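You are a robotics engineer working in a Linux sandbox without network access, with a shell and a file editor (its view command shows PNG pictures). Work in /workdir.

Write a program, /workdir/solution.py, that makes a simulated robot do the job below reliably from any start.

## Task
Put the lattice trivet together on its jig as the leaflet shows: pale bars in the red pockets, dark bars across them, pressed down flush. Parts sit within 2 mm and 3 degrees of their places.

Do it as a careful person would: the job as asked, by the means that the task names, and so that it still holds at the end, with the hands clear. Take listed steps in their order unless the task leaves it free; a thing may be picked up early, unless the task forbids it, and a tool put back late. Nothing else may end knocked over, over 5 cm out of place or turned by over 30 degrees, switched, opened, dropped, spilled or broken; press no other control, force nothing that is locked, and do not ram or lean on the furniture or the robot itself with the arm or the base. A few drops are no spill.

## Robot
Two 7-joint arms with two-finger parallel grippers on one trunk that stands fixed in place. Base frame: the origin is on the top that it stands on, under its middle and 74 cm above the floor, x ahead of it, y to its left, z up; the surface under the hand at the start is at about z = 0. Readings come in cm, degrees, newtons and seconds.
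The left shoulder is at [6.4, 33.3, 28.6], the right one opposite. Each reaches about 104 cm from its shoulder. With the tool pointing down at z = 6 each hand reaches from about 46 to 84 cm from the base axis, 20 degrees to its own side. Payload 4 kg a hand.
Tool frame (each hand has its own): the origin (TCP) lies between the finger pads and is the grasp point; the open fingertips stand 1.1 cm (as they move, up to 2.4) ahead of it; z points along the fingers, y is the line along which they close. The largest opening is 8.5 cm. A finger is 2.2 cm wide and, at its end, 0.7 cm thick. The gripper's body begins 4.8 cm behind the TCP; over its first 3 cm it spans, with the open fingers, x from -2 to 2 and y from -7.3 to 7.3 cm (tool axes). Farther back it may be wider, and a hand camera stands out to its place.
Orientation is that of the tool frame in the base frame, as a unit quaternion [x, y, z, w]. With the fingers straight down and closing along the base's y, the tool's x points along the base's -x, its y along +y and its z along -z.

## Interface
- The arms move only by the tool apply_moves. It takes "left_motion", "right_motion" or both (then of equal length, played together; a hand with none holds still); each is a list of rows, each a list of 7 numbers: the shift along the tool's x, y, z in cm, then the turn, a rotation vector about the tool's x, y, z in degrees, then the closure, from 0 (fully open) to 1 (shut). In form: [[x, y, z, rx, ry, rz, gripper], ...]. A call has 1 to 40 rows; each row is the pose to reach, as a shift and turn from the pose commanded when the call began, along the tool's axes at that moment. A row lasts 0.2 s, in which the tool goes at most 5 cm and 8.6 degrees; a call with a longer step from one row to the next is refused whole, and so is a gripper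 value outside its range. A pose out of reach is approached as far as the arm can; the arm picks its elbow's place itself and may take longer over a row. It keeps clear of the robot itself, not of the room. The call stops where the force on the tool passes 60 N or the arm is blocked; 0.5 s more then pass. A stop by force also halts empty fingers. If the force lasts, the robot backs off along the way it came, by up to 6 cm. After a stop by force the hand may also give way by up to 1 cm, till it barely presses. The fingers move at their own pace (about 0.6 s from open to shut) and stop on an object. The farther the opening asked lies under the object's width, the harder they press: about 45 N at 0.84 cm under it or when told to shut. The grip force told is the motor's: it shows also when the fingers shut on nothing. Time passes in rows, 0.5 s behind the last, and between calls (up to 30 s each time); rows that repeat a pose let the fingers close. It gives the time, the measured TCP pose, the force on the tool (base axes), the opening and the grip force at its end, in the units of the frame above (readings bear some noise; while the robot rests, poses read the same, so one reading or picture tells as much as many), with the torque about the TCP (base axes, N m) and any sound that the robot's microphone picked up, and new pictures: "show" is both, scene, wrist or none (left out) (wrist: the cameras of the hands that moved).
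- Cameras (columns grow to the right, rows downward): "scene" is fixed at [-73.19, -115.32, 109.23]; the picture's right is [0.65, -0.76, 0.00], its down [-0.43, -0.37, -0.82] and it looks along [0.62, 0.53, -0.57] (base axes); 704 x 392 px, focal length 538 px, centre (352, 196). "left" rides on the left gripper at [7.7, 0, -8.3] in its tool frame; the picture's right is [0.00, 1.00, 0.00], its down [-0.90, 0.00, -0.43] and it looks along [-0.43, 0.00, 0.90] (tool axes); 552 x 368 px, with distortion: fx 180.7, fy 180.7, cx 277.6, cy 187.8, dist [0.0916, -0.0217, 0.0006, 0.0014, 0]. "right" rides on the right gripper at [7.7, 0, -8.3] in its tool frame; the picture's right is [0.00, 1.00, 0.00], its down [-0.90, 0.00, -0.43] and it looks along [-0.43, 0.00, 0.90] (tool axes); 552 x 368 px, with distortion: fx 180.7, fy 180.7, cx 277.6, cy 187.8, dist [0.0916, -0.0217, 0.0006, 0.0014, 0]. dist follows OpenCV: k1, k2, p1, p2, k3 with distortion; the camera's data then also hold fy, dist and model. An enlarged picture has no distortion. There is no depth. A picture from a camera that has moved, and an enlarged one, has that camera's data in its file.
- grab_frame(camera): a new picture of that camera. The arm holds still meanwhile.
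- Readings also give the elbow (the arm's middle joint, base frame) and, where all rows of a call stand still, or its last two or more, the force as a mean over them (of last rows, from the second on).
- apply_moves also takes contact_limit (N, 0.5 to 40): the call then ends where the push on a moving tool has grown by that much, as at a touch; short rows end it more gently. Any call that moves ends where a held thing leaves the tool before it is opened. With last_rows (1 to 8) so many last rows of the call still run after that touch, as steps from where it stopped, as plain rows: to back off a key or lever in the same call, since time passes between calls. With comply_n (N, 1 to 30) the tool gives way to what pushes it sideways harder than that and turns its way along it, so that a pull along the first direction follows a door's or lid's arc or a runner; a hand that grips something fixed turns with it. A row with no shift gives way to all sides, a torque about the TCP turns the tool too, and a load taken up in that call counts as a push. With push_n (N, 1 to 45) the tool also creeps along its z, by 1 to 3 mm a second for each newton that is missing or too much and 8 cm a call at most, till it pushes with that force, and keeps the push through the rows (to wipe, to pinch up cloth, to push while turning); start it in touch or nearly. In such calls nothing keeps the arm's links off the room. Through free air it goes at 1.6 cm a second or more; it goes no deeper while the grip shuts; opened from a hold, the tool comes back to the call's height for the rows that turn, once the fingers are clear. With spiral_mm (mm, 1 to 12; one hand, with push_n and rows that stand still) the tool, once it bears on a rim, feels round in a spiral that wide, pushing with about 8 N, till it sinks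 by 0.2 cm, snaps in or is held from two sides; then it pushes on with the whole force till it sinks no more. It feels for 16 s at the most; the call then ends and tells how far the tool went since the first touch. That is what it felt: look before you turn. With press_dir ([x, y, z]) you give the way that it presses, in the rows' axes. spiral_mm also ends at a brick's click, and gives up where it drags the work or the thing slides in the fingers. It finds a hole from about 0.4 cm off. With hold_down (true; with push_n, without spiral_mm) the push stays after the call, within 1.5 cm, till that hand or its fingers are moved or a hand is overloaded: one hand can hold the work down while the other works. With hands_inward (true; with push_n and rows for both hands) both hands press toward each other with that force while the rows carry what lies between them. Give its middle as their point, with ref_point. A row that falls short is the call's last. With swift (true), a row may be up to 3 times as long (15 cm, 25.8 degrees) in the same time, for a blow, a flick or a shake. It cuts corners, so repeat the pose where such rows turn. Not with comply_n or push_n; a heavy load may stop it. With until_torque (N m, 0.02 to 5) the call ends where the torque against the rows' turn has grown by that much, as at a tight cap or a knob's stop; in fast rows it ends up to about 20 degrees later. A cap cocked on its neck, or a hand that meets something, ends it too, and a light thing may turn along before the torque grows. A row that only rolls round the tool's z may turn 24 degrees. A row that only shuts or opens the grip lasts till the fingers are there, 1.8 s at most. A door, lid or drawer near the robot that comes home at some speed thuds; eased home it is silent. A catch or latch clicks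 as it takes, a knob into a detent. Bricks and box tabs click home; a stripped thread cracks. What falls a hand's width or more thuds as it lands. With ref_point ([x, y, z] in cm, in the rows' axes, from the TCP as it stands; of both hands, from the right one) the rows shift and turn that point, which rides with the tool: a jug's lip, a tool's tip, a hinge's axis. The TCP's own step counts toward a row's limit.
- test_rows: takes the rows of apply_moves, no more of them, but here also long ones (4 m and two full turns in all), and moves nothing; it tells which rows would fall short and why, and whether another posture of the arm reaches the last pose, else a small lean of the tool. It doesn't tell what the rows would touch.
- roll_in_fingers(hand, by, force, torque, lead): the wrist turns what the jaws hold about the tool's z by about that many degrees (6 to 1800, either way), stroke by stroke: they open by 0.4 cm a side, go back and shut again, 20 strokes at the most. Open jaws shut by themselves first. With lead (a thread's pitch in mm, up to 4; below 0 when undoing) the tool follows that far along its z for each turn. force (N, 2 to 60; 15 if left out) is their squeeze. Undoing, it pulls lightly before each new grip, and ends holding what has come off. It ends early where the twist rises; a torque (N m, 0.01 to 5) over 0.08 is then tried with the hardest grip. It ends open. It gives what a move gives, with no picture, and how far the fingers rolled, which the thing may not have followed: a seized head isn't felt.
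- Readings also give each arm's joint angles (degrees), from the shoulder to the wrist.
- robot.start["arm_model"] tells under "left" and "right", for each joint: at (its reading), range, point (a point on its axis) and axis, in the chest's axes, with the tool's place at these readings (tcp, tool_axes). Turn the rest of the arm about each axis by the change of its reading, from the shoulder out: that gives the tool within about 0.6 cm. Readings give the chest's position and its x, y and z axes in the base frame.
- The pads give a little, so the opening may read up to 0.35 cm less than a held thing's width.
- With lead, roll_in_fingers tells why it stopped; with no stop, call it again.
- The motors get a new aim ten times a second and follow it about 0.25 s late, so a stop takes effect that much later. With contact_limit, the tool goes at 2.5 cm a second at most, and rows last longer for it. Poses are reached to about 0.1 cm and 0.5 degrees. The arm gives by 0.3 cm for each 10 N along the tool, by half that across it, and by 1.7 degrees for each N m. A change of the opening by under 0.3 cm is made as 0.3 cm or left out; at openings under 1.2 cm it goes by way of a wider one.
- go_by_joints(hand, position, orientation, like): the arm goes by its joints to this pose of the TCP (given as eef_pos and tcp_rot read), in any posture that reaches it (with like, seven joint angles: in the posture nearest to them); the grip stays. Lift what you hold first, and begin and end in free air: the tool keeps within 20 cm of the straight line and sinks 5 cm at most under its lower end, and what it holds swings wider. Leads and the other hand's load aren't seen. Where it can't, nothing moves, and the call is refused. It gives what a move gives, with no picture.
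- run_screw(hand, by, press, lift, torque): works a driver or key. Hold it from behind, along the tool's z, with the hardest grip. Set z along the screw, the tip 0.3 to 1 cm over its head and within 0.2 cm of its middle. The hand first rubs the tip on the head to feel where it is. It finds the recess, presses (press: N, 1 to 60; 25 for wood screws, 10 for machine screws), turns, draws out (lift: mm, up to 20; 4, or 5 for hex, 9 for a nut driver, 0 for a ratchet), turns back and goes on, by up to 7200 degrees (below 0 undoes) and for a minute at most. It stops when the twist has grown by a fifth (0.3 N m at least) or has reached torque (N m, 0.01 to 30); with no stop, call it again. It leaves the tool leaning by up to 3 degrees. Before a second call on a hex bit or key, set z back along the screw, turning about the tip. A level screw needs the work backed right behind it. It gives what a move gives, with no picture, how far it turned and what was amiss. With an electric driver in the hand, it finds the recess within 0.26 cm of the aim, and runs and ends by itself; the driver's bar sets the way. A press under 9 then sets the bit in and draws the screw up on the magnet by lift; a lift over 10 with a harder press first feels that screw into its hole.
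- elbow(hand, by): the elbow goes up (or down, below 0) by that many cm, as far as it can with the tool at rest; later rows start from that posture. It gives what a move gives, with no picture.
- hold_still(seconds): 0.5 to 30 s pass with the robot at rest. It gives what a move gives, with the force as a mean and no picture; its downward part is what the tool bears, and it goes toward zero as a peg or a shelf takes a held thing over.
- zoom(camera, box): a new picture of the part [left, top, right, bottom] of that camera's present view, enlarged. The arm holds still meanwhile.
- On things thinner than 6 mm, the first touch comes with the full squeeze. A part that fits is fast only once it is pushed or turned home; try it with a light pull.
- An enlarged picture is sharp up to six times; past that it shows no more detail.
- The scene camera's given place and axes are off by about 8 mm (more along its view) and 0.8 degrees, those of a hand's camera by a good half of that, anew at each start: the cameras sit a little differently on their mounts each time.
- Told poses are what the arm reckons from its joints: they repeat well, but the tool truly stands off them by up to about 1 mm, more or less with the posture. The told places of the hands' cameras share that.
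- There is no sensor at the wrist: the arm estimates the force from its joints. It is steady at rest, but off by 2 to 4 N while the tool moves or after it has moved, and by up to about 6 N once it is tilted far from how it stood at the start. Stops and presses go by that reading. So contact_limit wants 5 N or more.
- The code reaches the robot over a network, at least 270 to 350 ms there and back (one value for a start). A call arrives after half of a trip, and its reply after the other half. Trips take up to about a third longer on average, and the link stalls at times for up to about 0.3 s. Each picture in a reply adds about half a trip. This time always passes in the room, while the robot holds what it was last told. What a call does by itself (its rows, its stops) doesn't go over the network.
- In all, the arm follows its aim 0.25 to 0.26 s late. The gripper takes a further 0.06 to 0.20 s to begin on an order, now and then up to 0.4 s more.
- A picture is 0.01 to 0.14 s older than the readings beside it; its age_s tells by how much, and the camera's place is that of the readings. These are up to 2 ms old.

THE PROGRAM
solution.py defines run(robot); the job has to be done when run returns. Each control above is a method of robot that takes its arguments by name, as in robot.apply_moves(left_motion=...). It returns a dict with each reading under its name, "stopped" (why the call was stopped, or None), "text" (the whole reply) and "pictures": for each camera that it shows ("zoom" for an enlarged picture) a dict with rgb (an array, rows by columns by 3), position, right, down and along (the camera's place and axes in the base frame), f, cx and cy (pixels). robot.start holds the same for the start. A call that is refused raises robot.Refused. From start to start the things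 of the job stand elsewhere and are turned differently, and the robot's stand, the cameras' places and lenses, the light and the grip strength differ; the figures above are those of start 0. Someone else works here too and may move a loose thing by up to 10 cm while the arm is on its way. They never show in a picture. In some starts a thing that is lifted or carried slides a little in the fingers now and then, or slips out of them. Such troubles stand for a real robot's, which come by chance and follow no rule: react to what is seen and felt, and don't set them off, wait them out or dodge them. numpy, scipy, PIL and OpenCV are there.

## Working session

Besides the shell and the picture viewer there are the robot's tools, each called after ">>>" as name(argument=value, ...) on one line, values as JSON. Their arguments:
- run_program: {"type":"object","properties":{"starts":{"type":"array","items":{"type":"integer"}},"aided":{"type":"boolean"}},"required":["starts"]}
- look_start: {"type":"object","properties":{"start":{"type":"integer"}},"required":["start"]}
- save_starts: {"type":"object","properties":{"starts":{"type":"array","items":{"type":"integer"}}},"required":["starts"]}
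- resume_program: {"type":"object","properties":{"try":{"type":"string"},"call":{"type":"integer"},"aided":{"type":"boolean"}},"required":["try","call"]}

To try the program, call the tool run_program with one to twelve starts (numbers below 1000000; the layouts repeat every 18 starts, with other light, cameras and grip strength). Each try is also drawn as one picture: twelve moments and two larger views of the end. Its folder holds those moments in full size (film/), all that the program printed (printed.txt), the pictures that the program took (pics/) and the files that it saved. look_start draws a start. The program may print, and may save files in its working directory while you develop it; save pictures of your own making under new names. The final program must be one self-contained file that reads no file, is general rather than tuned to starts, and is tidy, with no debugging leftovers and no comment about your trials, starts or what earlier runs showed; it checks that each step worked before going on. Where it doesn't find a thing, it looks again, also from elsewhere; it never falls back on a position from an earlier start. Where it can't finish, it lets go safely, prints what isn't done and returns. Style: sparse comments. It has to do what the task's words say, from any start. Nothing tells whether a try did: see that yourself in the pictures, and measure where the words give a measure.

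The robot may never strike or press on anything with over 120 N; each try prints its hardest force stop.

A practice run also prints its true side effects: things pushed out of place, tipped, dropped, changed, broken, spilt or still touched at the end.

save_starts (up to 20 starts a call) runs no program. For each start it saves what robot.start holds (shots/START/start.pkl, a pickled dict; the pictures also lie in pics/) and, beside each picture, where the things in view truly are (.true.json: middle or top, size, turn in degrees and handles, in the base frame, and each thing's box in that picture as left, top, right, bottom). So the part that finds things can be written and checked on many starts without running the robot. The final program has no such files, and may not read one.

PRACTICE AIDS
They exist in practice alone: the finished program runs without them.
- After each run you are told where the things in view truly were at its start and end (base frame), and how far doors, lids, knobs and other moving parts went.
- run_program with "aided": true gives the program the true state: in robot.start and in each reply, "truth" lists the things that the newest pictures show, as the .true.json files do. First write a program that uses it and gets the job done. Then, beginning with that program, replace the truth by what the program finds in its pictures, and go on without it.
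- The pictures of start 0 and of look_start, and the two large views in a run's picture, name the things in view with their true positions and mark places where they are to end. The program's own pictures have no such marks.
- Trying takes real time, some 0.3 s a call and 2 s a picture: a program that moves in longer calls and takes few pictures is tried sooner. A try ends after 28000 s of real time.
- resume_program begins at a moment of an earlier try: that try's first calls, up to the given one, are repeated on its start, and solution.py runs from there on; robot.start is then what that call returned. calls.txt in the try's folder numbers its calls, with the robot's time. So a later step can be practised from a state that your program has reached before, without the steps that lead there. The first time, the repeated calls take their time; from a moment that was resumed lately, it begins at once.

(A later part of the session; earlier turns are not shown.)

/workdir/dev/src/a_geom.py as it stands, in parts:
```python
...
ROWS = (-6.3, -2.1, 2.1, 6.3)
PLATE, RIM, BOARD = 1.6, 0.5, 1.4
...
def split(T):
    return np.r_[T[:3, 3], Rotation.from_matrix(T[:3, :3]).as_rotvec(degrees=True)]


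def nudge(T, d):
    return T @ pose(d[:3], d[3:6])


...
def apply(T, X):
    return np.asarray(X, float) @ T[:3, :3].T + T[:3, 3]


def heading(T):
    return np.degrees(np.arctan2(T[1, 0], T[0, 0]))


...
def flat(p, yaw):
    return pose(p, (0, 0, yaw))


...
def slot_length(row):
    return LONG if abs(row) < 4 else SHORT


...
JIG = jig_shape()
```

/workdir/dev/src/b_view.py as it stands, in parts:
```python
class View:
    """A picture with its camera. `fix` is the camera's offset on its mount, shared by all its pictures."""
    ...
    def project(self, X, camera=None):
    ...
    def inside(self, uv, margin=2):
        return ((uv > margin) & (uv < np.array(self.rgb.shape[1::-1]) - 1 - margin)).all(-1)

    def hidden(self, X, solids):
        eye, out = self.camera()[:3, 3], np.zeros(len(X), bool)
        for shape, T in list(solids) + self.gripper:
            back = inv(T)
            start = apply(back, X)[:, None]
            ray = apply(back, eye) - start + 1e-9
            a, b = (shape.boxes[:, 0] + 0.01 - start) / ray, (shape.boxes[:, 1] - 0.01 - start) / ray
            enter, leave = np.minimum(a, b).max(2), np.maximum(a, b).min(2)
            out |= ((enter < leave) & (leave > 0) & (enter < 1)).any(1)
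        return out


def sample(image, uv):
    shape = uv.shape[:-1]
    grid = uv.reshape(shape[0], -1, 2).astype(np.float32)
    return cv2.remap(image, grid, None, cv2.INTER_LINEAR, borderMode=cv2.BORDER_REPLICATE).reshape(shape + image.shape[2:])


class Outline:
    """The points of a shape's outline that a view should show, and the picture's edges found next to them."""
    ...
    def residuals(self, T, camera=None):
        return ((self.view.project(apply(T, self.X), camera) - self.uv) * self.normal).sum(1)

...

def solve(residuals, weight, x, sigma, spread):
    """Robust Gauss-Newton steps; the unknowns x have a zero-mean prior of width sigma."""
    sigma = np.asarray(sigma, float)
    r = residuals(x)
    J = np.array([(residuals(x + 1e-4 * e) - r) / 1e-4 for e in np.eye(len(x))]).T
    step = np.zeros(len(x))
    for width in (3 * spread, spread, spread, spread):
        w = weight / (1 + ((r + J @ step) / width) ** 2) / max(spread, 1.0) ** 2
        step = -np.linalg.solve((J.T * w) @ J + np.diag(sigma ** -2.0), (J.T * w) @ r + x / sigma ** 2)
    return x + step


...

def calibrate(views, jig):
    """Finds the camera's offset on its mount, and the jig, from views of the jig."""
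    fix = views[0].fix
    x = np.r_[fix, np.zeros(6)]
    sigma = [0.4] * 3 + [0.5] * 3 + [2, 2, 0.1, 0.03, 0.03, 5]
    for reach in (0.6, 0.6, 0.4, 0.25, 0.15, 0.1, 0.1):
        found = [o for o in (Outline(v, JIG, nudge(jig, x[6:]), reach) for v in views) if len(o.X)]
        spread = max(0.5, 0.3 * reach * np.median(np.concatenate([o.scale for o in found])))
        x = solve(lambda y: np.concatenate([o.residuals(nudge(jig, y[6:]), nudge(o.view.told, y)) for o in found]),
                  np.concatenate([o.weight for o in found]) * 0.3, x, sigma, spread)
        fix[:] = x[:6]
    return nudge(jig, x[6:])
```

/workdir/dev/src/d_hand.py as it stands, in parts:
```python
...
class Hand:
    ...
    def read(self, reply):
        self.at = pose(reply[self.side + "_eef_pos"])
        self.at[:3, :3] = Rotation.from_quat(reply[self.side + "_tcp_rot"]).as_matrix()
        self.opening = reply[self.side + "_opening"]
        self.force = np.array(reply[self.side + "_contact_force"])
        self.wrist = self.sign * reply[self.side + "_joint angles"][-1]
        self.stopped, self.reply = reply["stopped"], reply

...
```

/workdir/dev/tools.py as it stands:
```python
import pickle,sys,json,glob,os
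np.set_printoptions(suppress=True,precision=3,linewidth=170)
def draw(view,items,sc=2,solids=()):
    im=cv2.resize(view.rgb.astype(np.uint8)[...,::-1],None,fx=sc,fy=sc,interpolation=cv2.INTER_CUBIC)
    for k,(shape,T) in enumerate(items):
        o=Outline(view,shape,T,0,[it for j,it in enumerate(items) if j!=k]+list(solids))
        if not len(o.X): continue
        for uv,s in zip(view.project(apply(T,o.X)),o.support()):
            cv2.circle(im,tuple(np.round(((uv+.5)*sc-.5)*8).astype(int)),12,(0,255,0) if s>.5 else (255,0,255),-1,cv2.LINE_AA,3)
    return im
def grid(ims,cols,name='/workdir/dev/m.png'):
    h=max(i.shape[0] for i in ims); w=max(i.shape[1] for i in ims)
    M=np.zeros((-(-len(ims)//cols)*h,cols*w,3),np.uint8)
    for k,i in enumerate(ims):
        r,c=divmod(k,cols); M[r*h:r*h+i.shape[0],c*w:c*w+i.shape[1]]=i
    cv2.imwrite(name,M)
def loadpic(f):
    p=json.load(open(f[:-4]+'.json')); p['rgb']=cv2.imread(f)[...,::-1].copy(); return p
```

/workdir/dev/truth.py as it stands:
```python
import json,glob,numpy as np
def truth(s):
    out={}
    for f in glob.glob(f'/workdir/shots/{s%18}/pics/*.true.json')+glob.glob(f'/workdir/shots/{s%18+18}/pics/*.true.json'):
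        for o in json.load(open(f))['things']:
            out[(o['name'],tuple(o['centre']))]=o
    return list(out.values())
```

>>> run_program(starts=[1,2,3,4,8,10,12,13,32,15,16,29], aided=true)

```text
start 1: the program ran to its end; ended at 81 s after 37 calls; force stops 0; side effects: none; picture: runs/010_start1/film.png
truly, at the start (base frame, cm): short maple bar middle [24.2, 0.1, 2.3], turned 48.0 degrees; long maple bar middle [10.2, 6.5, 2.3], turned 143.0 degrees; long maple bar middle [16.5, 17.6, 2.3], turned 90.0 degrees; short maple bar middle [32.6, 20.6, 2.3], turned 110.0 degrees; short walnut bar middle [52.8, -23.1, 2.3], turned 45.0 degrees; long walnut bar middle [49.1, -19.4, 2.3], turned 45.0 degrees; long walnut bar middle [60.2, -30.5, 2.3], turned 45.0 degrees; short walnut bar middle [56.5, -26.8, 2.3], turned 45.0 degrees; trivet leaflet middle [65.1, 14.9, 13.3], turned -46.0 degrees; trivet jig middle [38.9, -6.4, 2.5], turned -45.0 degrees; trivet board middle [40.3, -4.9, 1.1], turned -45.0 degrees
truly, at the end (base frame, cm): short maple bar middle [24.2, 0.1, 2.3], turned 48.0 degrees; long maple bar middle [10.2, 6.5, 2.3], turned 143.0 degrees; long maple bar middle [16.5, 17.6, 2.3], turned 90.0 degrees; short maple bar middle [32.6, 20.6, 2.3], turned 110.0 degrees; short walnut bar middle [52.8, -23.1, 2.3], turned 45.0 degrees; long walnut bar middle [49.1, -19.4, 2.3], turned 45.0 degrees; long walnut bar middle [60.2, -30.5, 2.3], turned 45.0 degrees; short walnut bar middle [56.5, -26.8, 2.3], turned 45.0 degrees; trivet jig middle [38.9, -6.4, 2.5], turned -45.0 degrees; trivet board middle [40.3, -4.9, 1.1], turned -45.0 degrees; folded orange t-shirt middle [29.8, 48.2, 3.1], turned 136.0 degrees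; folded orange t-shirt middle [28.7, 48.1, 1.0], turned 134.0 degrees; toy mallet middle [47.6, 54.8, 1.7], turned 135.0 degrees

start 2: the program ran to its end; ended at 82 s after 37 calls; force stops 0; side effects: none; picture: runs/010_start2/film.png
truly, at the start (base frame, cm): short maple bar middle [22.7, 2.0, 2.3], turned -90.0 degrees; long maple bar middle [17.5, 2.0, 2.3], turned -90.0 degrees; long maple bar middle [41.0, 6.1, 2.3], turned 18.0 degrees; short maple bar middle [27.9, 2.0, 2.3], turned -90.0 degrees; short walnut bar middle [26.0, -43.7, 2.3], turned 0.0 degrees; long walnut bar middle [26.0, -38.5, 2.3], turned 0.0 degrees; long walnut bar middle [26.0, -54.1, 2.3], turned 0.0 degrees; short walnut bar middle [26.0, -48.9, 2.3], turned 0.0 degrees; trivet leaflet middle [59.8, -24.6, 13.3], turned -89.0 degrees; orange t-shirt middle [65.0, -64.8, 4.3], its own corners (two of the hem, then the upper outer ends) [[54.4, -62.6, 0.8], [76.5, -59.8, 1.7], [71.0, -65.3, 0.7], [61.6, -65.2, 0.7]], the middle of its top edge [74.5, -67.6, 0.8], 17% lying open; folded orange t-shirt middle [60.2, 23.0, 3.1], turned 91.0 degrees; trivet jig middle [28.0, -22.0, 2.5], turned -90.0 degrees; trivet board middle [30.0, -22.0, 1.1], turned -90.0 degrees; folded orange t-shirt middle [59.3, 23.7, 1.0], turned 89.0 degrees; plywood crate middle [65.0, -64.0, 2.8], turned 180.0 degrees
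truly, at the end (base frame, cm): short maple bar middle [22.7, 2.0, 2.3], turned -90.0 degrees; long maple bar middle [17.5, 2.0, 2.3], turned -90.0 degrees; long maple bar middle [41.0, 6.1, 2.3], turned 18.0 degrees; short maple bar middle [27.9, 2.0, 2.3], turned -90.0 degrees; short walnut bar middle [26.0, -43.7, 2.3], turned 0.0 degrees; long walnut bar middle [26.0, -38.5, 2.3], turned 0.0 degrees; long walnut bar middle [26.0, -54.1, 2.3], turned 0.0 degrees; short walnut bar middle [26.0, -48.9, 2.3], turned 0.0 degrees; trivet jig middle [28.0, -22.0, 2.5], turned -90.0 degrees; trivet board middle [30.0, -22.0, 1.1], turned -90.0 degrees; trivet leaflet middle [59.8, -24.6, 13.3], turned -89.0 degrees; packing cloth middle [59.9, 63.1, 14.1], its own corners [[73.5, 47.5, 14.1], [73.7, 77.5, 14.1], [47.3, 78.3, 14.1], [47.1, 48.2, 14.1]], 100% lying open

start 3: the program ran to its end; ended at 71 s after 37 calls; force stops 0; side effects: none; picture: runs/010_start3/film.png
truly, at the start (base frame, cm): short maple bar middle [27.7, 2.0, 2.3], turned -90.0 degrees; long maple bar middle [22.5, 2.0, 2.3], turned -90.0 degrees; long maple bar middle [35.4, 5.0, 2.3], turned 72.0 degrees; short maple bar middle [46.6, 6.0, 2.3], turned 83.0 degrees; short walnut bar middle [31.0, -43.7, 2.3], turned 0.0 degrees; long walnut bar middle [31.0, -38.5, 2.3], turned 0.0 degrees; long walnut bar middle [31.0, -54.1, 2.3], turned 0.0 degrees; short walnut bar middle [31.0, -48.9, 2.3], turned 0.0 degrees; trivet leaflet middle [66.0, -26.7, 13.3], turned -88.0 degrees; orange t-shirt middle [70.0, -64.8, 4.3], its own corners (two of the hem, then the upper outer ends) [[59.4, -62.6, 0.8], [81.5, -59.7, 1.7], [76.0, -65.2, 0.7], [66.7, -65.2, 0.7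]], the middle of its top edge [79.6, -67.6, 0.8], 17% lying open; plywood crate middle [70.0, -64.0, 2.8], turned 180.0 degrees; trivet jig middle [33.0, -22.0, 2.5], turned -90.0 degrees; trivet board middle [35.0, -22.0, 1.1], turned -90.0 degrees; folded orange t-shirt middle [65.2, 23.0, 3.1], turned 91.0 degrees; folded orange t-shirt middle [64.3, 23.7, 1.0], turned 89.0 degrees
truly, at the end (base frame, cm): short maple bar middle [27.7, 2.0, 2.3], turned -90.0 degrees; long maple bar middle [22.5, 2.0, 2.3], turned -90.0 degrees; long maple bar middle [35.4, 5.0, 2.3], turned 72.0 degrees; short maple bar middle [46.6, 6.0, 2.3], turned 83.0 degrees; short walnut bar middle [31.0, -43.7, 2.3], turned 0.0 degrees; long walnut bar middle [31.0, -38.5, 2.3], turned 0.0 degrees; long walnut bar middle [31.0, -54.1, 2.3], turned 0.0 degrees; short walnut bar middle [31.0, -48.9, 2.3], turned 0.0 degrees; trivet jig middle [33.0, -22.0, 2.5], turned -90.0 degrees; trivet board middle [35.0, -22.0, 1.1], turned -90.0 degrees; trivet leaflet middle [66.0, -26.7, 13.3], turned -88.0 degrees
park [53.74 -7.69 35.94] twist -139 q7 -139.0 None ['clock: 1.7', 'left hand out of reach, approached as far as the arm can: row 3 (row 3: joint 6 at its end (1 is at the shoulder); short by 3.0 cm and 0.0 degrees)']
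side [30.52  1.04 22.77] twist 97 q7 105.3 None ['clock: 30.6', 'right hand out of reach, approached as far as the arm can: row 7 (row 7: the arm would meet the other arm; short by 1.9 cm and 2.0 degrees)']
side [30.57  0.96 22.8 ] twist 97 q7 105.3 None ['clock: 32.2', 'right hand out of reach, approached as far as the arm can: row 1 (row 1: the arm would meet the other arm; short by 0.2 cm and 7.0 degrees)']
side [30.64  0.96 22.81] twist 90 q7 99.4 None ['clock: 34.0', 'right hand out of reach, approached as far as the arm can: row 2 (row 2: the arm would meet the other arm; short by 0.1 cm and 7.0 degrees)']
bar [29.4  -5.72 15.16] twist 18 q7 -36.5 None ['clock: 58.5', 'right hand out of reach, approached as far as the arm can: row 7 (row 7: joint 1 at its end (1 is at the shoulder); short by 2.7 cm and 7.0 degrees)']
bar [29.45 -5.77 15.17] twist 18 q7 -36.4 None ['clock: 60.0', 'right hand out of reach, approached as far as the arm can: row 1 (row 1: joint 1 at its end (1 is at the shoulder); short by 3.6 cm and 7.0 degrees)']
bar [29.61 -5.67 15.17] twist 18 q7 -36.2 None ['clock: 61.6', 'right hand out of reach, approached as far as the arm can: row 1 (row 1: joint 1 at its end (1 is at the shoulder); short by 3.0 cm and 1.0 degrees)']
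bar [29.83 -5.51 15.17] twist 18 q7 -35.9 None ['clock: 63.2', 'right hand out of reach, approached as far as the arm can: row 1 (row 1: joint 1 at its end (1 is at the shoulder); short by 3.1 cm and 2.0 degrees)']

start 4: the program ran to its end; ended at 77 s after 37 calls; force stops 0; side effects: none; picture: runs/010_start4/film.png
truly, at the start (base frame, cm): short maple bar middle [14.6, 10.4, 2.3], turned -45.0 degrees; long maple bar middle [4.5, 13.5, 2.3], turned 139.0 degrees; long maple bar middle [21.1, 23.8, 2.3], turned 102.0 degrees; short maple bar middle [18.3, 14.1, 2.3], turned -45.0 degrees; short walnut bar middle [49.3, -19.6, 2.3], turned 45.0 degrees; long walnut bar middle [45.6, -15.9, 2.3], turned 45.0 degrees; long walnut bar middle [56.6, -26.9, 2.3], turned 45.0 degrees; short walnut bar middle [53.0, -23.3, 2.3], turned 45.0 degrees; trivet jig middle [35.4, -2.8, 2.5], turned -45.0 degrees; trivet board middle [36.8, -1.4, 1.1], turned -45.0 degrees; trivet leaflet middle [60.0, 22.0, 13.3], turned -47.0 degrees
truly, at the end (base frame, cm): short maple bar middle [14.6, 10.4, 2.3], turned -45.0 degrees; long maple bar middle [4.5, 13.5, 2.3], turned 139.0 degrees; long maple bar middle [21.1, 23.8, 2.3], turned 102.0 degrees; short maple bar middle [18.3, 14.1, 2.3], turned -45.0 degrees; short walnut bar middle [49.3, -19.6, 2.3], turned 45.0 degrees; long walnut bar middle [45.6, -15.9, 2.3], turned 45.0 degrees; long walnut bar middle [56.6, -26.9, 2.3], turned 45.0 degrees; short walnut bar middle [53.0, -23.3, 2.3], turned 45.0 degrees; trivet jig middle [35.4, -2.8, 2.5], turned -45.0 degrees; trivet board middle [36.8, -1.4, 1.1], turned -45.0 degrees; folded orange t-shirt middle [26.3, 51.8, 3.1], turned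 136.0 degrees; folded orange t-shirt middle [25.1, 51.6, 1.0], turned 134.0 degrees; toy mallet middle [44.0, 58.3, 1.7], turned 135.0 degrees

start 8: the program ran to its end; ended at 78 s after 37 calls; force stops 0; side effects: none; picture: runs/010_start8/film.png
truly, at the start (base frame, cm): short maple bar middle [17.3, 11.8, 2.3], turned -40.0 degrees; long maple bar middle [16.6, -9.7, 0.9], turned 145.0 degrees; long maple bar middle [22.0, 17.8, 2.3], turned -45.0 degrees; short maple bar middle [29.0, 23.9, 2.3], turned 98.0 degrees; short walnut bar middle [49.3, -19.6, 2.3], turned 45.0 degrees; long walnut bar middle [45.6, -15.9, 2.3], turned 45.0 degrees; long walnut bar middle [56.6, -26.9, 2.3], turned 45.0 degrees; short walnut bar middle [53.0, -23.3, 2.3], turned 45.0 degrees; trivet jig middle [35.4, -2.8, 2.5], turned -45.0 degrees; trivet board middle [36.8, -1.4, 1.1], turned -45.0 degrees; trivet leaflet middle [63.1, 21.5, 13.3], turned -54.0 degrees
truly, at the end (base frame, cm): short maple bar middle [17.3, 11.8, 2.3], turned -40.0 degrees; long maple bar middle [16.6, -9.7, 0.9], turned 145.0 degrees; long maple bar middle [22.0, 17.8, 2.3], turned -45.0 degrees; short maple bar middle [29.0, 23.9, 2.3], turned 98.0 degrees; short walnut bar middle [49.3, -19.6, 2.3], turned 45.0 degrees; long walnut bar middle [45.6, -15.9, 2.3], turned 45.0 degrees; long walnut bar middle [56.6, -26.9, 2.3], turned 45.0 degrees; short walnut bar middle [53.0, -23.3, 2.3], turned 45.0 degrees; trivet jig middle [35.4, -2.8, 2.5], turned -45.0 degrees; trivet board middle [36.8, -1.4, 1.1], turned -45.0 degrees; folded orange t-shirt middle [26.3, 51.8, 3.1], turned 136.0 degrees; folded orange t-shirt middle [25.1, 51.6, 1.0], turned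 134.0 degrees; toy mallet middle [44.0, 58.3, 1.7], turned 135.0 degrees

start 10: the program ran to its end; ended at 78 s after 37 calls; force stops 0; side effects: none; picture: runs/010_start10/film.png
truly, at the start (base frame, cm): short maple bar middle [22.7, 2.0, 2.3], turned -90.0 degrees; long maple bar middle [9.8, 5.2, 0.7], turned -87.0 degrees; long maple bar middle [33.1, 2.0, 2.3], turned -90.0 degrees; short maple bar middle [39.1, 3.3, 2.3], turned -101.0 degrees; short walnut bar middle [26.0, -43.7, 2.3], turned 0.0 degrees; long walnut bar middle [26.0, -38.5, 2.3], turned 0.0 degrees; long walnut bar middle [26.0, -54.1, 2.3], turned 0.0 degrees; short walnut bar middle [26.0, -48.9, 2.3], turned 0.0 degrees; trivet leaflet middle [61.0, -21.5, 13.3], turned -85.0 degrees; trivet jig middle [28.0, -22.0, 2.5], turned -90.0 degrees; trivet board middle [30.0, -22.0, 1.1], turned -90.0 degrees; orange t-shirt middle [65.0, -64.8, 4.3], its own corners (two of the hem, then the upper outer ends) [[54.4, -62.6, 0.8], [76.5, -59.7, 1.7], [71.0, -65.2, 0.7], [61.7, -65.2, 0.7]], the middle of its top edge [74.6, -67.6, 0.8], 17% lying open
truly, at the end (base frame, cm): short maple bar middle [22.7, 2.0, 2.3], turned -90.0 degrees; long maple bar middle [9.8, 5.2, 0.7], turned -87.0 degrees; long maple bar middle [33.1, 2.0, 2.3], turned -90.0 degrees; short maple bar middle [39.1, 3.3, 2.3], turned -101.0 degrees; short walnut bar middle [26.0, -43.7, 2.3], turned 0.0 degrees; long walnut bar middle [26.0, -38.5, 2.3], turned 0.0 degrees; long walnut bar middle [26.0, -54.1, 2.3], turned 0.0 degrees; short walnut bar middle [26.0, -48.9, 2.3], turned 0.0 degrees; truck chassis middle [31.0, 55.0, 18.5], turned 92.0 degrees; truck chassis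 middle [31.0, 55.0, 16.7], turned 91.0 degrees; truck chassis middle [31.0, 55.0, 14.9], turned 92.0 degrees; trivet jig middle [28.0, -22.0, 2.5], turned -90.0 degrees; large toy wheel middle [13.9, 62.3, 17.9], turned 89.0 degrees; trivet board middle [30.0, -22.0, 1.1], turned -90.0 degrees; large toy wheel middle [14.2, 62.4, 16.5], turned 89.0 degrees; large toy wheel middle [14.0, 62.3, 15.1], turned 89.0 degrees

start 12: the program ran to its end; ended at 61 s after 37 calls; force stops 0; side effects: none; picture: runs/010_start12/film.png
truly, at the start (base frame, cm): short maple bar middle [21.5, 26.7, 2.3], turned -23.0 degrees; long maple bar middle [18.0, -8.9, 0.9], turned -44.0 degrees; long maple bar middle [19.4, 7.1, 2.3], turned 25.0 degrees; short maple bar middle [11.4, 13.8, 2.3], turned 73.0 degrees; short walnut bar middle [49.3, -19.6, 2.3], turned 45.0 degrees; long walnut bar middle [45.6, -15.9, 2.3], turned 45.0 degrees; long walnut bar middle [56.6, -26.9, 2.3], turned 45.0 degrees; short walnut bar middle [53.0, -23.3, 2.3], turned 45.0 degrees; trivet leaflet middle [61.8, 18.0, 13.3], turned -50.0 degrees; trivet jig middle [35.4, -2.8, 2.5], turned -45.0 degrees; trivet board middle [36.8, -1.4, 1.1], turned -45.0 degrees
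truly, at the end (base frame, cm): short maple bar middle [21.5, 26.7, 2.3], turned -23.0 degrees; long maple bar middle [18.0, -8.9, 0.9], turned -44.0 degrees; long maple bar middle [19.4, 7.1, 2.3], turned 25.0 degrees; short maple bar middle [11.4, 13.8, 2.3], turned 73.0 degrees; short walnut bar middle [49.3, -19.6, 2.3], turned 45.0 degrees; long walnut bar middle [45.6, -15.9, 2.3], turned 45.0 degrees; long walnut bar middle [56.6, -26.9, 2.3], turned 45.0 degrees; short walnut bar middle [53.0, -23.3, 2.3], turned 45.0 degrees; trivet jig middle [35.4, -2.8, 2.5], turned -45.0 degrees; trivet board middle [36.8, -1.4, 1.1], turned -45.0 degrees; folded orange t-shirt middle [26.3, 51.8, 3.1], turned 136.0 degrees; folded orange t-shirt middle [25.1, 51.6, 1.0], turned 134.0 degrees; toy mallet middle [44.0, 58.3, 1.7], turned 135.0 degrees
cal [31.9 -4.7 13.8] twist -27 q7 -84.2 None ['clock: 23.5', 'right hand out of reach, approached as far as the arm can: row 12 (row 12: joint 1 at its end (1 is at the shoulder); short by 0.6 cm and 5.0 degrees)']
cal [31.91 -4.74 13.8 ] twist -26 q7 -83.2 None ['clock: 24.9', 'right hand out of reach, approached as far as the arm can: row 1 (row 1: joint 1 at its end (1 is at the shoulder); short by 0.5 cm and 5.0 degrees)']
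cal [32.3 -4.8 14. ] twist -19 q7 -77.3 None ['clock: 26.6', 'right hand out of reach, approached as far as the arm can: row 2 (row 2: joint 1 at its end (1 is at the shoulder); short by 0.3 cm and 7.0 degrees)']
side [32.27 -4.7  14.12] twist -18 q7 -76.0 None ['clock: 28.1', 'right hand out of reach, approached as far as the arm can: row 1 (row 1: joint 1 at its end (1 is at the shoulder); short by 1.1 cm and 6.0 degrees)']
side [32.35 -4.52 14.3 ] twist -18 q7 -75.8 None ['clock: 29.5', 'right hand out of reach, approached as far as the arm can: row 1 (row 1: joint 1 at its end (1 is at the shoulder); short by 3.2 cm and 6.0 degrees)']
side [32.41 -4.34 14.31] twist -19 q7 -76.4 None ['clock: 31.0', 'right hand out of reach, approached as far as the arm can: row 1 (row 1: joint 1 at its end (1 is at the shoulder); short by 2.4 cm and 5.0 degrees)']
bar [35.9  -3.05 21.19] twist 2 q7 -45.3 None ['clock: 49.6', 'right hand out of reach, approached as far as the arm can: row 1 (row 1: joint 1 at its end (1 is at the shoulder); short by 2.4 cm and 8.0 degrees)']
bar [26.18 -6.42 15.69] twist 42 q7 -12.2 None ['clock: 52.3', 'right hand out of reach, approached as far as the arm can: row 7 (row 7: joint 1 at its end (1 is at the shoulder); short by 0.9 cm and 4.0 degrees)']
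bar [26.33 -6.27 15.71] twist 42 q7 -14.0 None ['clock: 53.8', 'right hand out of reach, approached as far as the arm can: row 1 (row 1: joint 1 at its end (1 is at the shoulder); short by 1.7 cm and 7.0 degrees)']
bar [26.33 -6.25 15.71] twist 41 q7 -14.0 None ['clock: 55.2', 'right hand out of reach, approached as far as the arm can: row 1 (row 1: joint 1 at its end (1 is at the shoulder); short by 3.6 cm and 3.0 degrees)']

start 13: the program ran to its end; ended at 82 s after 37 calls; force stops 0; side effects: none; picture: runs/010_start13/film.png
truly, at the start (base frame, cm): short maple bar middle [14.6, 10.4, 2.3], turned -45.0 degrees; long maple bar middle [7.3, 8.6, 2.3], turned 152.0 degrees; long maple bar middle [26.4, 25.7, 2.3], turned 36.0 degrees; short maple bar middle [18.3, 14.1, 2.3], turned -45.0 degrees; short walnut bar middle [49.3, -19.6, 2.3], turned 45.0 degrees; long walnut bar middle [45.6, -15.9, 2.3], turned 45.0 degrees; long walnut bar middle [56.6, -26.9, 2.3], turned 45.0 degrees; short walnut bar middle [53.0, -23.3, 2.3], turned 45.0 degrees; trivet leaflet middle [63.3, 18.7, 13.3], turned -55.0 degrees; trivet jig middle [35.4, -2.8, 2.5], turned -45.0 degrees; trivet board middle [36.8, -1.4, 1.1], turned -45.0 degrees
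truly, at the end (base frame, cm): short maple bar middle [14.6, 10.4, 2.3], turned -45.0 degrees; long maple bar middle [7.3, 8.6, 2.3], turned 152.0 degrees; long maple bar middle [26.4, 25.7, 2.3], turned 36.0 degrees; short maple bar middle [18.3, 14.1, 2.3], turned -45.0 degrees; short walnut bar middle [49.3, -19.6, 2.3], turned 45.0 degrees; long walnut bar middle [45.6, -15.9, 2.3], turned 45.0 degrees; long walnut bar middle [56.6, -26.9, 2.3], turned 45.0 degrees; short walnut bar middle [53.0, -23.3, 2.3], turned 45.0 degrees; trivet jig middle [35.4, -2.8, 2.5], turned -45.0 degrees; trivet board middle [36.8, -1.4, 1.1], turned -45.0 degrees; folded orange t-shirt middle [26.3, 51.8, 3.1], turned 136.0 degrees; folded orange t-shirt middle [25.1, 51.6, 1.0], turned 134.0 degrees; toy mallet middle [44.0, 58.3, 1.7], turned 135.0 degrees

start 32: the program ran to its end; ended at 74 s after 38 calls; force stops 0; side effects: none; picture: runs/010_start32/film.png
truly, at the start (base frame, cm): short maple bar middle [11.1, 13.9, 2.3], turned -45.0 degrees; long maple bar middle [3.5, 12.9, 2.3], turned 150.0 degrees; long maple bar middle [25.2, 28.7, 2.3], turned 40.0 degrees; short maple bar middle [14.8, 17.6, 2.3], turned -45.0 degrees; short walnut bar middle [45.8, -16.0, 2.3], turned 45.0 degrees; long walnut bar middle [42.1, -12.4, 2.3], turned 45.0 degrees; long walnut bar middle [53.1, -23.4, 2.3], turned 45.0 degrees; short walnut bar middle [49.4, -19.7, 2.3], turned 45.0 degrees; trivet leaflet middle [56.0, 24.9, 13.3], turned -45.0 degrees; trivet jig middle [31.8, 0.7, 2.5], turned -45.0 degrees; trivet board middle [33.2, 2.1, 1.1], turned -45.0 degrees
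truly, at the end (base frame, cm): short maple bar middle [11.1, 13.9, 2.3], turned -45.0 degrees; long maple bar middle [3.5, 12.9, 2.3], turned 150.0 degrees; long maple bar middle [25.2, 28.7, 2.3], turned 40.0 degrees; short maple bar middle [14.8, 17.6, 2.3], turned -45.0 degrees; short walnut bar middle [45.8, -16.0, 2.3], turned 45.0 degrees; long walnut bar middle [42.1, -12.4, 2.3], turned 45.0 degrees; long walnut bar middle [53.1, -23.4, 2.3], turned 45.0 degrees; short walnut bar middle [49.4, -19.7, 2.3], turned 45.0 degrees; trivet jig middle [31.8, 0.7, 2.5], turned -45.0 degrees; trivet board middle [33.2, 2.1, 1.1], turned -45.0 degrees; folded orange t-shirt middle [22.8, 55.3, 3.1], turned 136.0 degrees; toy mallet middle [40.5, 61.9, 1.7], turned 135.0 degrees; folded orange t-shirt middle [21.6, 55.1, 1.0], turned 134.0 degrees
side [13.33 17.93 23.36] twist 47 q7 18.0 None ['clock: 36.3', 'right hand out of reach, approached as far as the arm can: row 9 (row 9: the arm would meet the other arm; short by 0.2 cm and 8.0 degrees)']
side [13.33 17.93 23.36] twist 47 q7 17.6 None ['clock: 37.8', 'right hand out of reach, approached as far as the arm can: row 1 (row 1: the arm would meet the other arm; short by 0.1 cm and 6.0 degrees)']
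bar [10.45 18.   12.28] twist 29 q7 -2.8 None ['clock: 65.5', 'right hand out of reach, approached as far as the arm can: row 5 (row 5: the arm would meet the other arm; short by 1.0 cm and 4.0 degrees)']

start 15: the program ran to its end; ended at 80 s after 37 calls; force stops 0; side effects: none; picture: runs/010_start15/film.png
truly, at the start (base frame, cm): short maple bar middle [14.6, 10.4, 2.3], turned -45.0 degrees; long maple bar middle [2.4, 10.3, 2.3], turned 142.0 degrees; long maple bar middle [22.1, 19.1, 2.3], turned 141.0 degrees; short maple bar middle [18.3, 14.1, 2.3], turned -45.0 degrees; short walnut bar middle [49.3, -19.6, 2.3], turned 45.0 degrees; long walnut bar middle [45.6, -15.9, 2.3], turned 45.0 degrees; long walnut bar middle [56.6, -26.9, 2.3], turned 45.0 degrees; short walnut bar middle [53.0, -23.3, 2.3], turned 45.0 degrees; trivet leaflet middle [53.3, 26.4, 13.3], turned -46.0 degrees; trivet jig middle [35.4, -2.8, 2.5], turned -45.0 degrees; trivet board middle [36.8, -1.4, 1.1], turned -45.0 degrees
truly, at the end (base frame, cm): short maple bar middle [14.6, 10.4, 2.3], turned -45.0 degrees; long maple bar middle [2.4, 10.3, 2.3], turned 142.0 degrees; long maple bar middle [22.1, 19.1, 2.3], turned 141.0 degrees; short maple bar middle [18.3, 14.1, 2.3], turned -45.0 degrees; short walnut bar middle [49.3, -19.6, 2.3], turned 45.0 degrees; long walnut bar middle [45.6, -15.9, 2.3], turned 45.0 degrees; long walnut bar middle [56.6, -26.9, 2.3], turned 45.0 degrees; short walnut bar middle [53.0, -23.3, 2.3], turned 45.0 degrees; trivet jig middle [35.4, -2.8, 2.5], turned -45.0 degrees; trivet board middle [36.8, -1.4, 1.1], turned -45.0 degrees; folded orange t-shirt middle [26.3, 51.8, 3.1], turned 136.0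 degrees; folded orange t-shirt middle [25.1, 51.6, 1.0], turned 134.0 degrees; toy mallet middle [44.0, 58.3, 1.7], turned 135.0 degrees

start 16: the program ran to its end; ended at 82 s after 37 calls; force stops 0; side effects: none; picture: runs/010_start16/film.png
truly, at the start (base frame, cm): short maple bar middle [27.7, 2.0, 2.3], turned -90.0 degrees; long maple bar middle [14.9, 7.1, 0.7], turned -99.0 degrees; long maple bar middle [38.1, 2.0, 2.3], turned -90.0 degrees; short maple bar middle [32.9, 2.0, 2.3], turned -90.0 degrees; short walnut bar middle [31.0, -43.7, 2.3], turned 0.0 degrees; long walnut bar middle [31.0, -38.5, 2.3], turned 0.0 degrees; long walnut bar middle [31.0, -54.1, 2.3], turned 0.0 degrees; short walnut bar middle [31.0, -48.9, 2.3], turned 0.0 degrees; trivet jig middle [33.0, -22.0, 2.5], turned -90.0 degrees; trivet board middle [35.0, -22.0, 1.1], turned -90.0 degrees; trivet leaflet middle [65.4, -27.9, 13.3], turned -94.0 degrees; orange t-shirt middle [70.0, -64.8, 4.3], its own corners (two of the hem, then the upper outer ends) [[59.4, -62.6, 0.8], [81.5, -59.7, 1.7], [76.0, -65.2, 0.7], [66.7, -65.2, 0.7]], the middle of its top edge [79.6, -67.6, 0.8], 17% lying open; plywood crate middle [70.0, -64.0, 2.8], turned 180.0 degrees; folded orange t-shirt middle [65.2, 23.0, 3.1], turned 91.0 degrees
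truly, at the end (base frame, cm): short maple bar middle [27.7, 2.0, 2.3], turned -90.0 degrees; long maple bar middle [14.9, 7.1, 0.7], turned -99.0 degrees; long maple bar middle [38.1, 2.0, 2.3], turned -90.0 degrees; short maple bar middle [32.9, 2.0, 2.3], turned -90.0 degrees; short walnut bar middle [31.0, -43.7, 2.3], turned 0.0 degrees; long walnut bar middle [31.0, -38.5, 2.3], turned 0.0 degrees; long walnut bar middle [31.0, -54.1, 2.3], turned 0.0 degrees; short walnut bar middle [31.0, -48.9, 2.3], turned 0.0 degrees; truck chassis middle [36.0, 55.0, 18.5], turned 92.0 degrees; truck chassis middle [36.0, 55.0, 16.7], turned 91.0 degrees; truck chassis middle [44.5, 55.0, 18.5], turned 93.0 degrees; truck chassis middle [36.0, 55.0, 14.9], turned 92.0 degrees; truck chassis middle [44.5, 55.0, 16.7], turned 90.0 degrees; truck chassis middle [44.5, 55.0, 14.9], turned 90.0 degrees; trivet jig middle [33.0, -22.0, 2.5], turned -90.0 degrees; trivet board middle [35.0, -22.0, 1.1], turned -90.0 degrees

start 29: the program ran to its end; ended at 83 s after 37 calls; force stops 0; side effects: none; picture: runs/010_start29/film.png
truly, at the start (base frame, cm): short maple bar middle [10.7, 15.1, 2.3], turned -45.0 degrees; long maple bar middle [11.0, 6.7, 2.3], turned -45.0 degrees; long maple bar middle [21.6, 22.3, 2.3], turned 166.0 degrees; short maple bar middle [18.3, 14.1, 2.3], turned -45.0 degrees; short walnut bar middle [49.3, -19.6, 2.3], turned 45.0 degrees; long walnut bar middle [45.6, -15.9, 2.3], turned 45.0 degrees; long walnut bar middle [56.6, -26.9, 2.3], turned 45.0 degrees; short walnut bar middle [53.0, -23.3, 2.3], turned 45.0 degrees; trivet leaflet middle [61.8, 22.3, 13.3], turned -37.0 degrees; trivet jig middle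 [35.4, -2.8, 2.5], turned -45.0 degrees; trivet board middle [36.8, -1.4, 1.1], turned -45.0 degrees
truly, at the end (base frame, cm): short maple bar middle [10.7, 15.1, 2.3], turned -45.0 degrees; long maple bar middle [11.0, 6.7, 2.3], turned -45.0 degrees; long maple bar middle [21.6, 22.3, 2.3], turned 166.0 degrees; short maple bar middle [18.3, 14.1, 2.3], turned -45.0 degrees; short walnut bar middle [49.3, -19.6, 2.3], turned 45.0 degrees; long walnut bar middle [45.6, -15.9, 2.3], turned 45.0 degrees; long walnut bar middle [56.6, -26.9, 2.3], turned 45.0 degrees; short walnut bar middle [53.0, -23.3, 2.3], turned 45.0 degrees; trivet jig middle [35.4, -2.8, 2.5], turned -45.0 degrees; trivet board middle [36.8, -1.4, 1.1], turned -45.0 degrees; folded orange t-shirt middle [26.3, 51.8, 3.1], turned 136.0 degrees; folded orange t-shirt middle [25.1, 51.6, 1.0], turned 134.0 degrees; toy mallet middle [44.0, 58.3, 1.7], turned 135.0 degrees
```

```bash
cd /workdir; python3 - <<'EOF'
import pickle
d=pickle.load(open('shots/12/start.pkl','rb'))
for side in ('right','left'):
    m=d['arm_model'][side]
    print(side, m.keys() if isinstance(m,dict) else len(m))
    for k,v in m.items():
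        if isinstance(v,list) and isinstance(v[0],dict):
            for j in v: print('  ',j)
        else: print('  ',k,v)
print(d['text'][:1500])
EOF
head -c 1500 runs/010_start12/calls.txt
```

```text
right dict_keys(['at', 'range', 'point', 'axis', 'slides', 'tcp', 'tool_axes'])
   at [124.73, -30.1, 76.71, 96.3, 29.24, 91.08, 130.59]
   range [[-175.0, 175.0], [-126.0, 126.0], [-175.0, 175.0], [2.0, 145.0], [-175.0, 175.0], [-117.0, 117.0], [-175.0, 175.0]]
   point [[6.0, -33.0, -12.83], [6.44, -32.69, 0.0], [12.98, -41.0, 18.2], [18.56, -49.32, 36.72], [31.7, -33.14, 37.44], [38.59, -25.09, 37.65], [38.59, -25.07, 20.9]]
   axis [[0.0, 0.0, 1.0], [-0.8219, -0.5697, 0.0], [-0.2857, 0.4122, -0.8652], [-0.6686, 0.561, 0.4881], [-0.651, -0.7588, -0.0196], [-0.759, 0.6511, -0.0004], [-0.0008, -0.0004, 1.0]]
   slides [False, False, False, False, False, False, False]
   tcp [38.6, -25.07, 6.7]
   tool_axes [[-1.0, 0.0006, -0.0008], [0.0006, 1.0, 0.0004], [0.0008, 0.0004, -1.0]]
left dict_keys(['at', 'range', 'point', 'axis', 'slides', 'tcp', 'tool_axes'])
   at [-13.04, 18.01, -46.43, 94.31, 13.47, 73.43, 144.2]
   range [[-175.0, 175.0], [-126.0, 126.0], [-175.0, 175.0], [2.0, 145.0], [-175.0, 175.0], [-117.0, 117.0], [-175.0, 175.0]]
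   point [[6.0, 33.0, -12.83], [5.88, 33.52, 0.0], [12.07, 35.61, 20.01], [18.08, 36.55, 40.16], [33.95, 24.32, 34.39], [42.17, 18.35, 31.38], [42.17, 18.32, 14.63]]
   axis [[0.0, 0.0, -1.0], [-0.2256, 0.9742, 0.0], [0.3012, 0.0697, 0.951], [0.5159, 0.8269, -0.224], [0.7771, -0.5617, -0.2839], [0.5857, 0.8106, -0.0006], [0.0008, -0.0013, -1.0]]
   slides [False, False, False, False, False, False, False]
   tcp [42.18, 18.3, 0.43]
   tool_axes [[-1.0, 0.0009, -0.0008], [0.0009, 1.0, -0.0013], [0.0008, -0.0013, -1.0]]
clock: 0.0
left_eef_pos: [42.17, 18.31, 29.02]
left_tcp_rot: [0.0, 1.0, -0.001, 0.0]
left_contact_force: [0.0, 0.0, 0.0]
left_ft_torque: [0.0, 0.0, 0.0]
left_opening: 8.53
left_finger_force: 0.1
left_joint angles: [-13.0, 18.0, -46.4, 94.3, 13.5, 73.4, 144.2]
left_elbow: [18.09, 36.58, 68.69]
right_eef_pos: [38.59, -25.07, 35.27]
right_tcp_rot: [0.0, 1.0, 0.0, 0.0]
right_contact_force: [0.0, 0.0, 0.0]
right_ft_torque: [0.0, 0.0, 0.0]
right_opening: 8.53
right_finger_force: 0.1
right_joint angles: [124.7, -30.1, 76.7, 96.3, 29.2, 91.1, 130.6]
right_elbow: [18.6, -49.31, 65.31]
chest position: [0.01, -0.0, 28.59]
chest axes: [[1.0, 0.0002, 0.0], [-0.0002, 1.0, 0.0], [0.0, 0.0, 1.0]]
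1 5.7 s apply_moves
2 9.7 s apply_moves
3 15.1 s apply_moves
4 16.6 s apply_moves
5 16.9 s grab_frame
6 19.8 s apply_moves
7 20.1 s grab_frame
8 23.5 s apply_moves
9 23.8 s grab_frame
10 24.9 s apply_moves
11 25.3 s grab_frame
12 26.6 s apply_moves
13 26.9 s grab_frame
14 28.1 s apply_moves
15 28.4 s grab_frame
16 29.5 s apply_moves
17 29.8 s grab_frame
18 31.0 s apply_moves
19 31.3 s grab_frame
20 35.7 s apply_moves
21 36.0 s grab_frame
22 40.2 s apply_moves
23 40.5 s grab_frame
24 44.6 s apply_moves
25 44.9 s grab_frame
26 48.1 s apply_moves
27 49.6 s apply_moves
28 50.0 s grab_frame
29 52.3 s apply_moves
30 52.6 s grab_frame
31 53.8 s apply_moves
32 54.1 s grab_frame
33 55.2 s apply_moves
34 55.5 s grab_frame
35 58.1 s apply_moves
36 58.4 s grab_frame
37 61.0 s apply_moves
```

```bash
cd /workdir; python3 - <<'EOF'
s=open('dev/src/b_view.py').read()
i=s.index('def calibrate')
s=s[:i]+'''def calibrate(views, jig):
    """Finds the camera's offset on its mount, and the jig, from views of the jig."""
    fix, best = views[0].fix, (0, jig, np.zeros(6))
    sigma = [0.5, 0.5, 1.2] + [0.7] * 3 + [2, 2, 0.05, 0.03, 0.03, 5]
    for depth in (0, 1.5, -1.5, 3, -3):
        x = np.zeros(12)
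        x[2] = depth
        for reach in (2, 1.5, 1, 1, 0.6, 0.6, 0.4, 0.25, 0.15, 0.1, 0.1):
            fix[:] = x[:6]
            found = [o for o in (Outline(v, JIG, nudge(jig, x[6:]), reach) for v in views) if len(o.X)]
            if found:
                x = solve(lambda y: [o.residuals(nudge(jig, y[6:]), nudge(o.view.told, y)) for o in found],
                          found, x, sigma, reach, 0.3)
        fix[:] = x[:6]
        score = support(views, JIG, nudge(jig, x[6:]))
        if score > best[0]:
            best = score, nudge(jig, x[6:]), x[:6]
        if score > 0.85:
            break
    fix[:] = best[2]
    return best[:2]
'''
a=s.index('def solve'); b=s.index('def calibrate')
s=s[:a]+'''def solve(residuals, outlines, x, sigma, reach, trust=1.0):
    """Robust Gauss-Newton steps; the unknowns x have a zero-mean prior of width sigma."""
    sigma = np.asarray(sigma, float)
    spread = max(0.5, 0.3 * reach * np.median(np.concatenate([o.scale for o in outlines])))
    weight = np.concatenate([o.weight for o in outlines]) * trust / max(spread, 1.0) ** 2
    r = np.concatenate(residuals(x))
    J = np.array([(np.concatenate(residuals(x + 1e-4 * e)) - r) / 1e-4 for e in np.eye(len(x))]).T
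    step = np.zeros(len(x))
    for width in (3 * spread, spread, spread, spread):
        w = weight / (1 + ((r + J @ step) / width) ** 2)
        step = -np.linalg.solve((J.T * w) @ J + np.diag(sigma ** -2.0), (J.T * w) @ r + x / sigma ** 2)
    return x + step


def fit(views, shape, T, sigma, reaches, solids=()):
    """Moves T, within sigma along and about its own axes, till the shape's outline lies on the pictures' edges."""
    d = np.zeros(6)
    for reach in reaches:
        found = [o for o in (Outline(v, shape, nudge(T, d), reach, solids) for v in views) if len(o.X)]
        if found:
            d = solve(lambda x: [o.residuals(nudge(T, x)) for o in found], found, d, sigma, reach)
    return nudge(T, d)


def support(views, shape, T, solids=()):
    """The share of the shape's outline that the pictures show at T."""
    votes = np.concatenate([Outline(v, shape, T, 0, solids).support() for v in views])
    return votes.sum() / max(len(votes), 20)


'''+s[b:]
open('dev/src/b_view.py','w').write(s)
EOF
cat > dev/src/c_find.py <<'EOF'


class Plan:
    """A level grid of square cells, round a point, onto which pictures are projected."""

    def __init__(self, centre, radius, cell):
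        steps = np.arange(-radius, radius + cell / 2, cell)
        self.xy, self.cell = np.stack(np.meshgrid(steps, steps), -1) + centre[:2], cell

    def paint(self, view, image, z):
        uv = view.project(np.dstack([self.xy, np.full(self.xy.shape[:2], z)]))
        return sample(image, uv), sample(view.clear(), uv) * view.inside(uv)

    def mean(self, image, yaw, boxes):
        """For each cell, the image's mean over the boxes (x, y, half length, half width) of a pattern laid there."""
        n = int(max(np.hypot(abs(x) + a, abs(y) + b) for x, y, a, b in boxes) / self.cell) + 1
        steps = np.arange(-n, n + 1) * self.cell
        u, v = np.moveaxis(np.stack(np.meshgrid(steps, steps), -1) @ flat((0, 0, 0), yaw)[:2, :2], -1, 0)
        kernel = sum(np.clip((a - abs(u - x)) / self.cell + 0.5, 0, 1) * np.clip((b - abs(v - y)) / self.cell + 0.5, 0, 1)
                     for x, y, a, b in boxes)
        return cv2.filter2D(image.astype(np.float32), -1, (kernel / kernel.sum()).astype(np.float32),
                            borderType=cv2.BORDER_CONSTANT)


def tint(rgb):
    """Warmth, redness and brightness, as logarithms."""
    r, g, b = np.moveaxis(np.log(rgb + 8), -1, 0)
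    return np.stack([r - b, r - 2 * g + b, (r + g + b) / 3], -1)


def ramp(x, a, b):
    return np.clip((x - a) / (b - a), 0, 1)


def spot_jig(view):
    """Roughly the jig's pose, from the pattern of its ochre plate and eight red pockets."""
    plan = Plan(view.tool[:3, 3], 60, 0.5)
    colours, seen = plan.paint(view, tint(view.rgb), BOARD + PLATE + RIM / 2)
    warmth, redness = colours[..., 0], colours[..., 1]
    red = ramp(redness, -0.05, 0.2) * ramp(warmth, 0.3, 0.5) * seen
    ochre = ramp(redness, 0, -0.12) * ramp(warmth, 0.25, 0.45) * seen
    pockets = [(s * slot_length(row) / 2, row, 0.9, 1.4) for row in ROWS for s in (-1, 1)]
    around = [(s * 13.3, 0, 1, 11) for s in (-1, 1)] + [(0, s * 12.5, 12, 1) for s in (-1, 1)]
    best = (0.04, None)
    for yaw in range(0, 180, 3):
        score = plan.mean(red, yaw, pockets) * (plan.mean(ochre, yaw, [(0, 0, 7, 10)]) - plan.mean(ochre, yaw, around))
        cell = np.unravel_index(score.argmax(), score.shape)
        if score[cell] > best[0]:
            best = score[cell], flat((*plan.xy[cell], BOARD + PLATE), yaw)
    return best
EOF
python3 - <<'EOF'
s=open('/workdir/dev/src/b_view.py').read()
s=s.replace('''    def hidden(self''','''    def clear(self):
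        """A mask of the pixels that the gripper leaves free."""
        mask = np.ones(self.rgb.shape[:2], np.float32)
        for shape, T in self.gripper:
            for box in shape.boxes:
                grid = np.stack(np.meshgrid(*np.linspace(*box, 4).T), -1).reshape(-1, 3)
                cv2.fillConvexPoly(mask, cv2.convexHull(self.project(apply(T, grid)).astype(np.int32)), 0)
        return mask

    def hidden(self''')
open('/workdir/dev/src/b_view.py','w').write(s)
EOF
cat > dev/lib.py <<'EOF'
import glob as _g
for _f in sorted(_g.glob('/workdir/dev/src/[a-d]*.py'))+['/workdir/dev/tools.py','/workdir/dev/truth.py']: exec(open(_f).read())
import time
def colruns(): return sorted(glob.glob('/workdir/runs/009_*')+glob.glob('/workdir/runs/010_*'),key=lambda d:int(d.split('start')[1]))
def colviews(d):
    fs=sorted(glob.glob(d+'/pics/*right.png'))[1:]; fix=np.zeros(6)
    return [View(loadpic(f),fix,8.5 if k<11 else 3.4) for k,f in enumerate(fs)]
EOF
cat > dev/t4.py <<'EOF'
exec(open('/workdir/dev/lib.py').read())
out={}; ims=[]
for d in colruns():
    s=int(d.split('start')[1]); V=colviews(d); t=time.time()
    sc,j=spot_jig(V[0]); t1=time.time()
    q,J=calibrate(V[1:5],j)
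    o=[o for o in truth(s) if o['name']=='trivet jig'][0]
    print(s,round(sc,2),j[:2,3],round(heading(j)),'|',round(q,2),J[:3,3],round(heading(J),2),V[0].fix,o['centre'],round(t1-t,1),round(time.time()-t1,1))
    out[s]=(J,V[0].fix.copy())
    ims.append((V[0].rgb*(.5+.5*V[0].clear()[...,None]))[...,::-1].astype(np.uint8))
pickle.dump(out,open('/workdir/dev/cal.pkl','wb'))
grid([cv2.resize(i,None,fx=.85,fy=.85) for i in ims[:12]],4)
EOF
python3 dev/t4.py
```

```text
0 0.65 [ 28.604 -21.952] 90 | 0.92 [ 28.098 -21.917   3.   ] 90.33 [ 0.323  0.417 -0.774 -0.043 -0.382  0.032] [28.0, -22.0, 2.5] 1.2 0.3
1 0.67 [38.445 -6.454] 135 | 0.93 [38.828 -6.327  3.002] 135.16 [-0.037 -0.293  0.067 -0.022  0.016 -0.068] [38.9, -6.4, 2.5] 1.1 0.3
2 0.66 [ 27.958 -22.924] 90 | 0.95 [ 27.956 -21.982   2.989] 90.06 [-0.097 -0.177  0.803 -0.048 -0.469 -0.093] [28.0, -22.0, 2.5] 1.1 0.3
3 0.6 [ 32.45  -21.926] 90 | 0.96 [ 32.968 -21.955   3.003] 89.78 [ 0.021 -0.422 -0.353 -0.114 -0.235 -0.246] [33.0, -22.0, 2.5] 1.1 0.3
4 0.66 [35.519 -2.515] 135 | 0.93 [35.38  -2.847  2.989] 134.7 [ 0.009  0.114  0.885  0.065  0.013 -0.074] [35.4, -2.8, 2.5] 1.0 0.3
8 0.57 [34.927 -2.062] 135 | 0.92 [35.323 -2.909  3.011] 134.81 [ 0.513 -0.302  0.111  0.084  0.241 -0.227] [35.4, -2.8, 2.5] 1.1 0.3
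9 0.56 [35.049 -2.977] 135 | 0.94 [35.437 -2.789  3.015] 135.55 [-0.596 -0.327  0.922  0.205  0.234 -0.092] [35.4, -2.8, 2.5] 1.0 0.3
10 0.71 [ 28.047 -21.465] 90 | 0.95 [ 28.026 -22.021   2.976] 89.63 [-0.025  0.185 -0.355  0.153  0.415  0.068] [28.0, -22.0, 2.5] 1.0 0.3
12 0.67 [35.481 -2.99 ] 135 | 0.96 [35.428 -2.845  3.   ] 134.75 [-0.037 -0.152  0.062 -0.205 -0.04   0.171] [35.4, -2.8, 2.5] 1.0 0.3
13 0.66 [34.994 -2.472] 135 | 0.93 [35.179 -2.822  3.007] 134.72 [ 0.283  0.063 -0.923  0.178  0.149 -0.077] [35.4, -2.8, 2.5] 1.1 0.3
15 0.71 [36.093 -3.061] 135 | 0.94 [35.441 -2.891  3.008] 134.82 [ 0.141  0.138 -0.015 -0.201 -0.137 -0.3  ] [35.4, -2.8, 2.5] 1.0 0.3
16 0.62 [ 33.445 -21.93 ] 90 | 0.94 [ 32.886 -21.972   3.027] 90.02 [ 0.013  0.403  0.317 -0.197  0.179 -0.159] [33.0, -22.0, 2.5] 1.0 0.3
29 0.73 [34.94  -2.997] 135 | 0.92 [35.192 -2.755  3.023] 134.9 [ 0.019  0.243 -0.071  0.593 -0.286 -0.108] [35.4, -2.8, 2.5] 0.9 0.2
32 0.63 [31.923  0.963] 135 | 0.94 [31.802  0.652  2.998] 135.15 [-0.12   0.079  1.174 -0.041 -0.076  0.054] [31.8, 0.7, 2.5] 1.0 0.3
```

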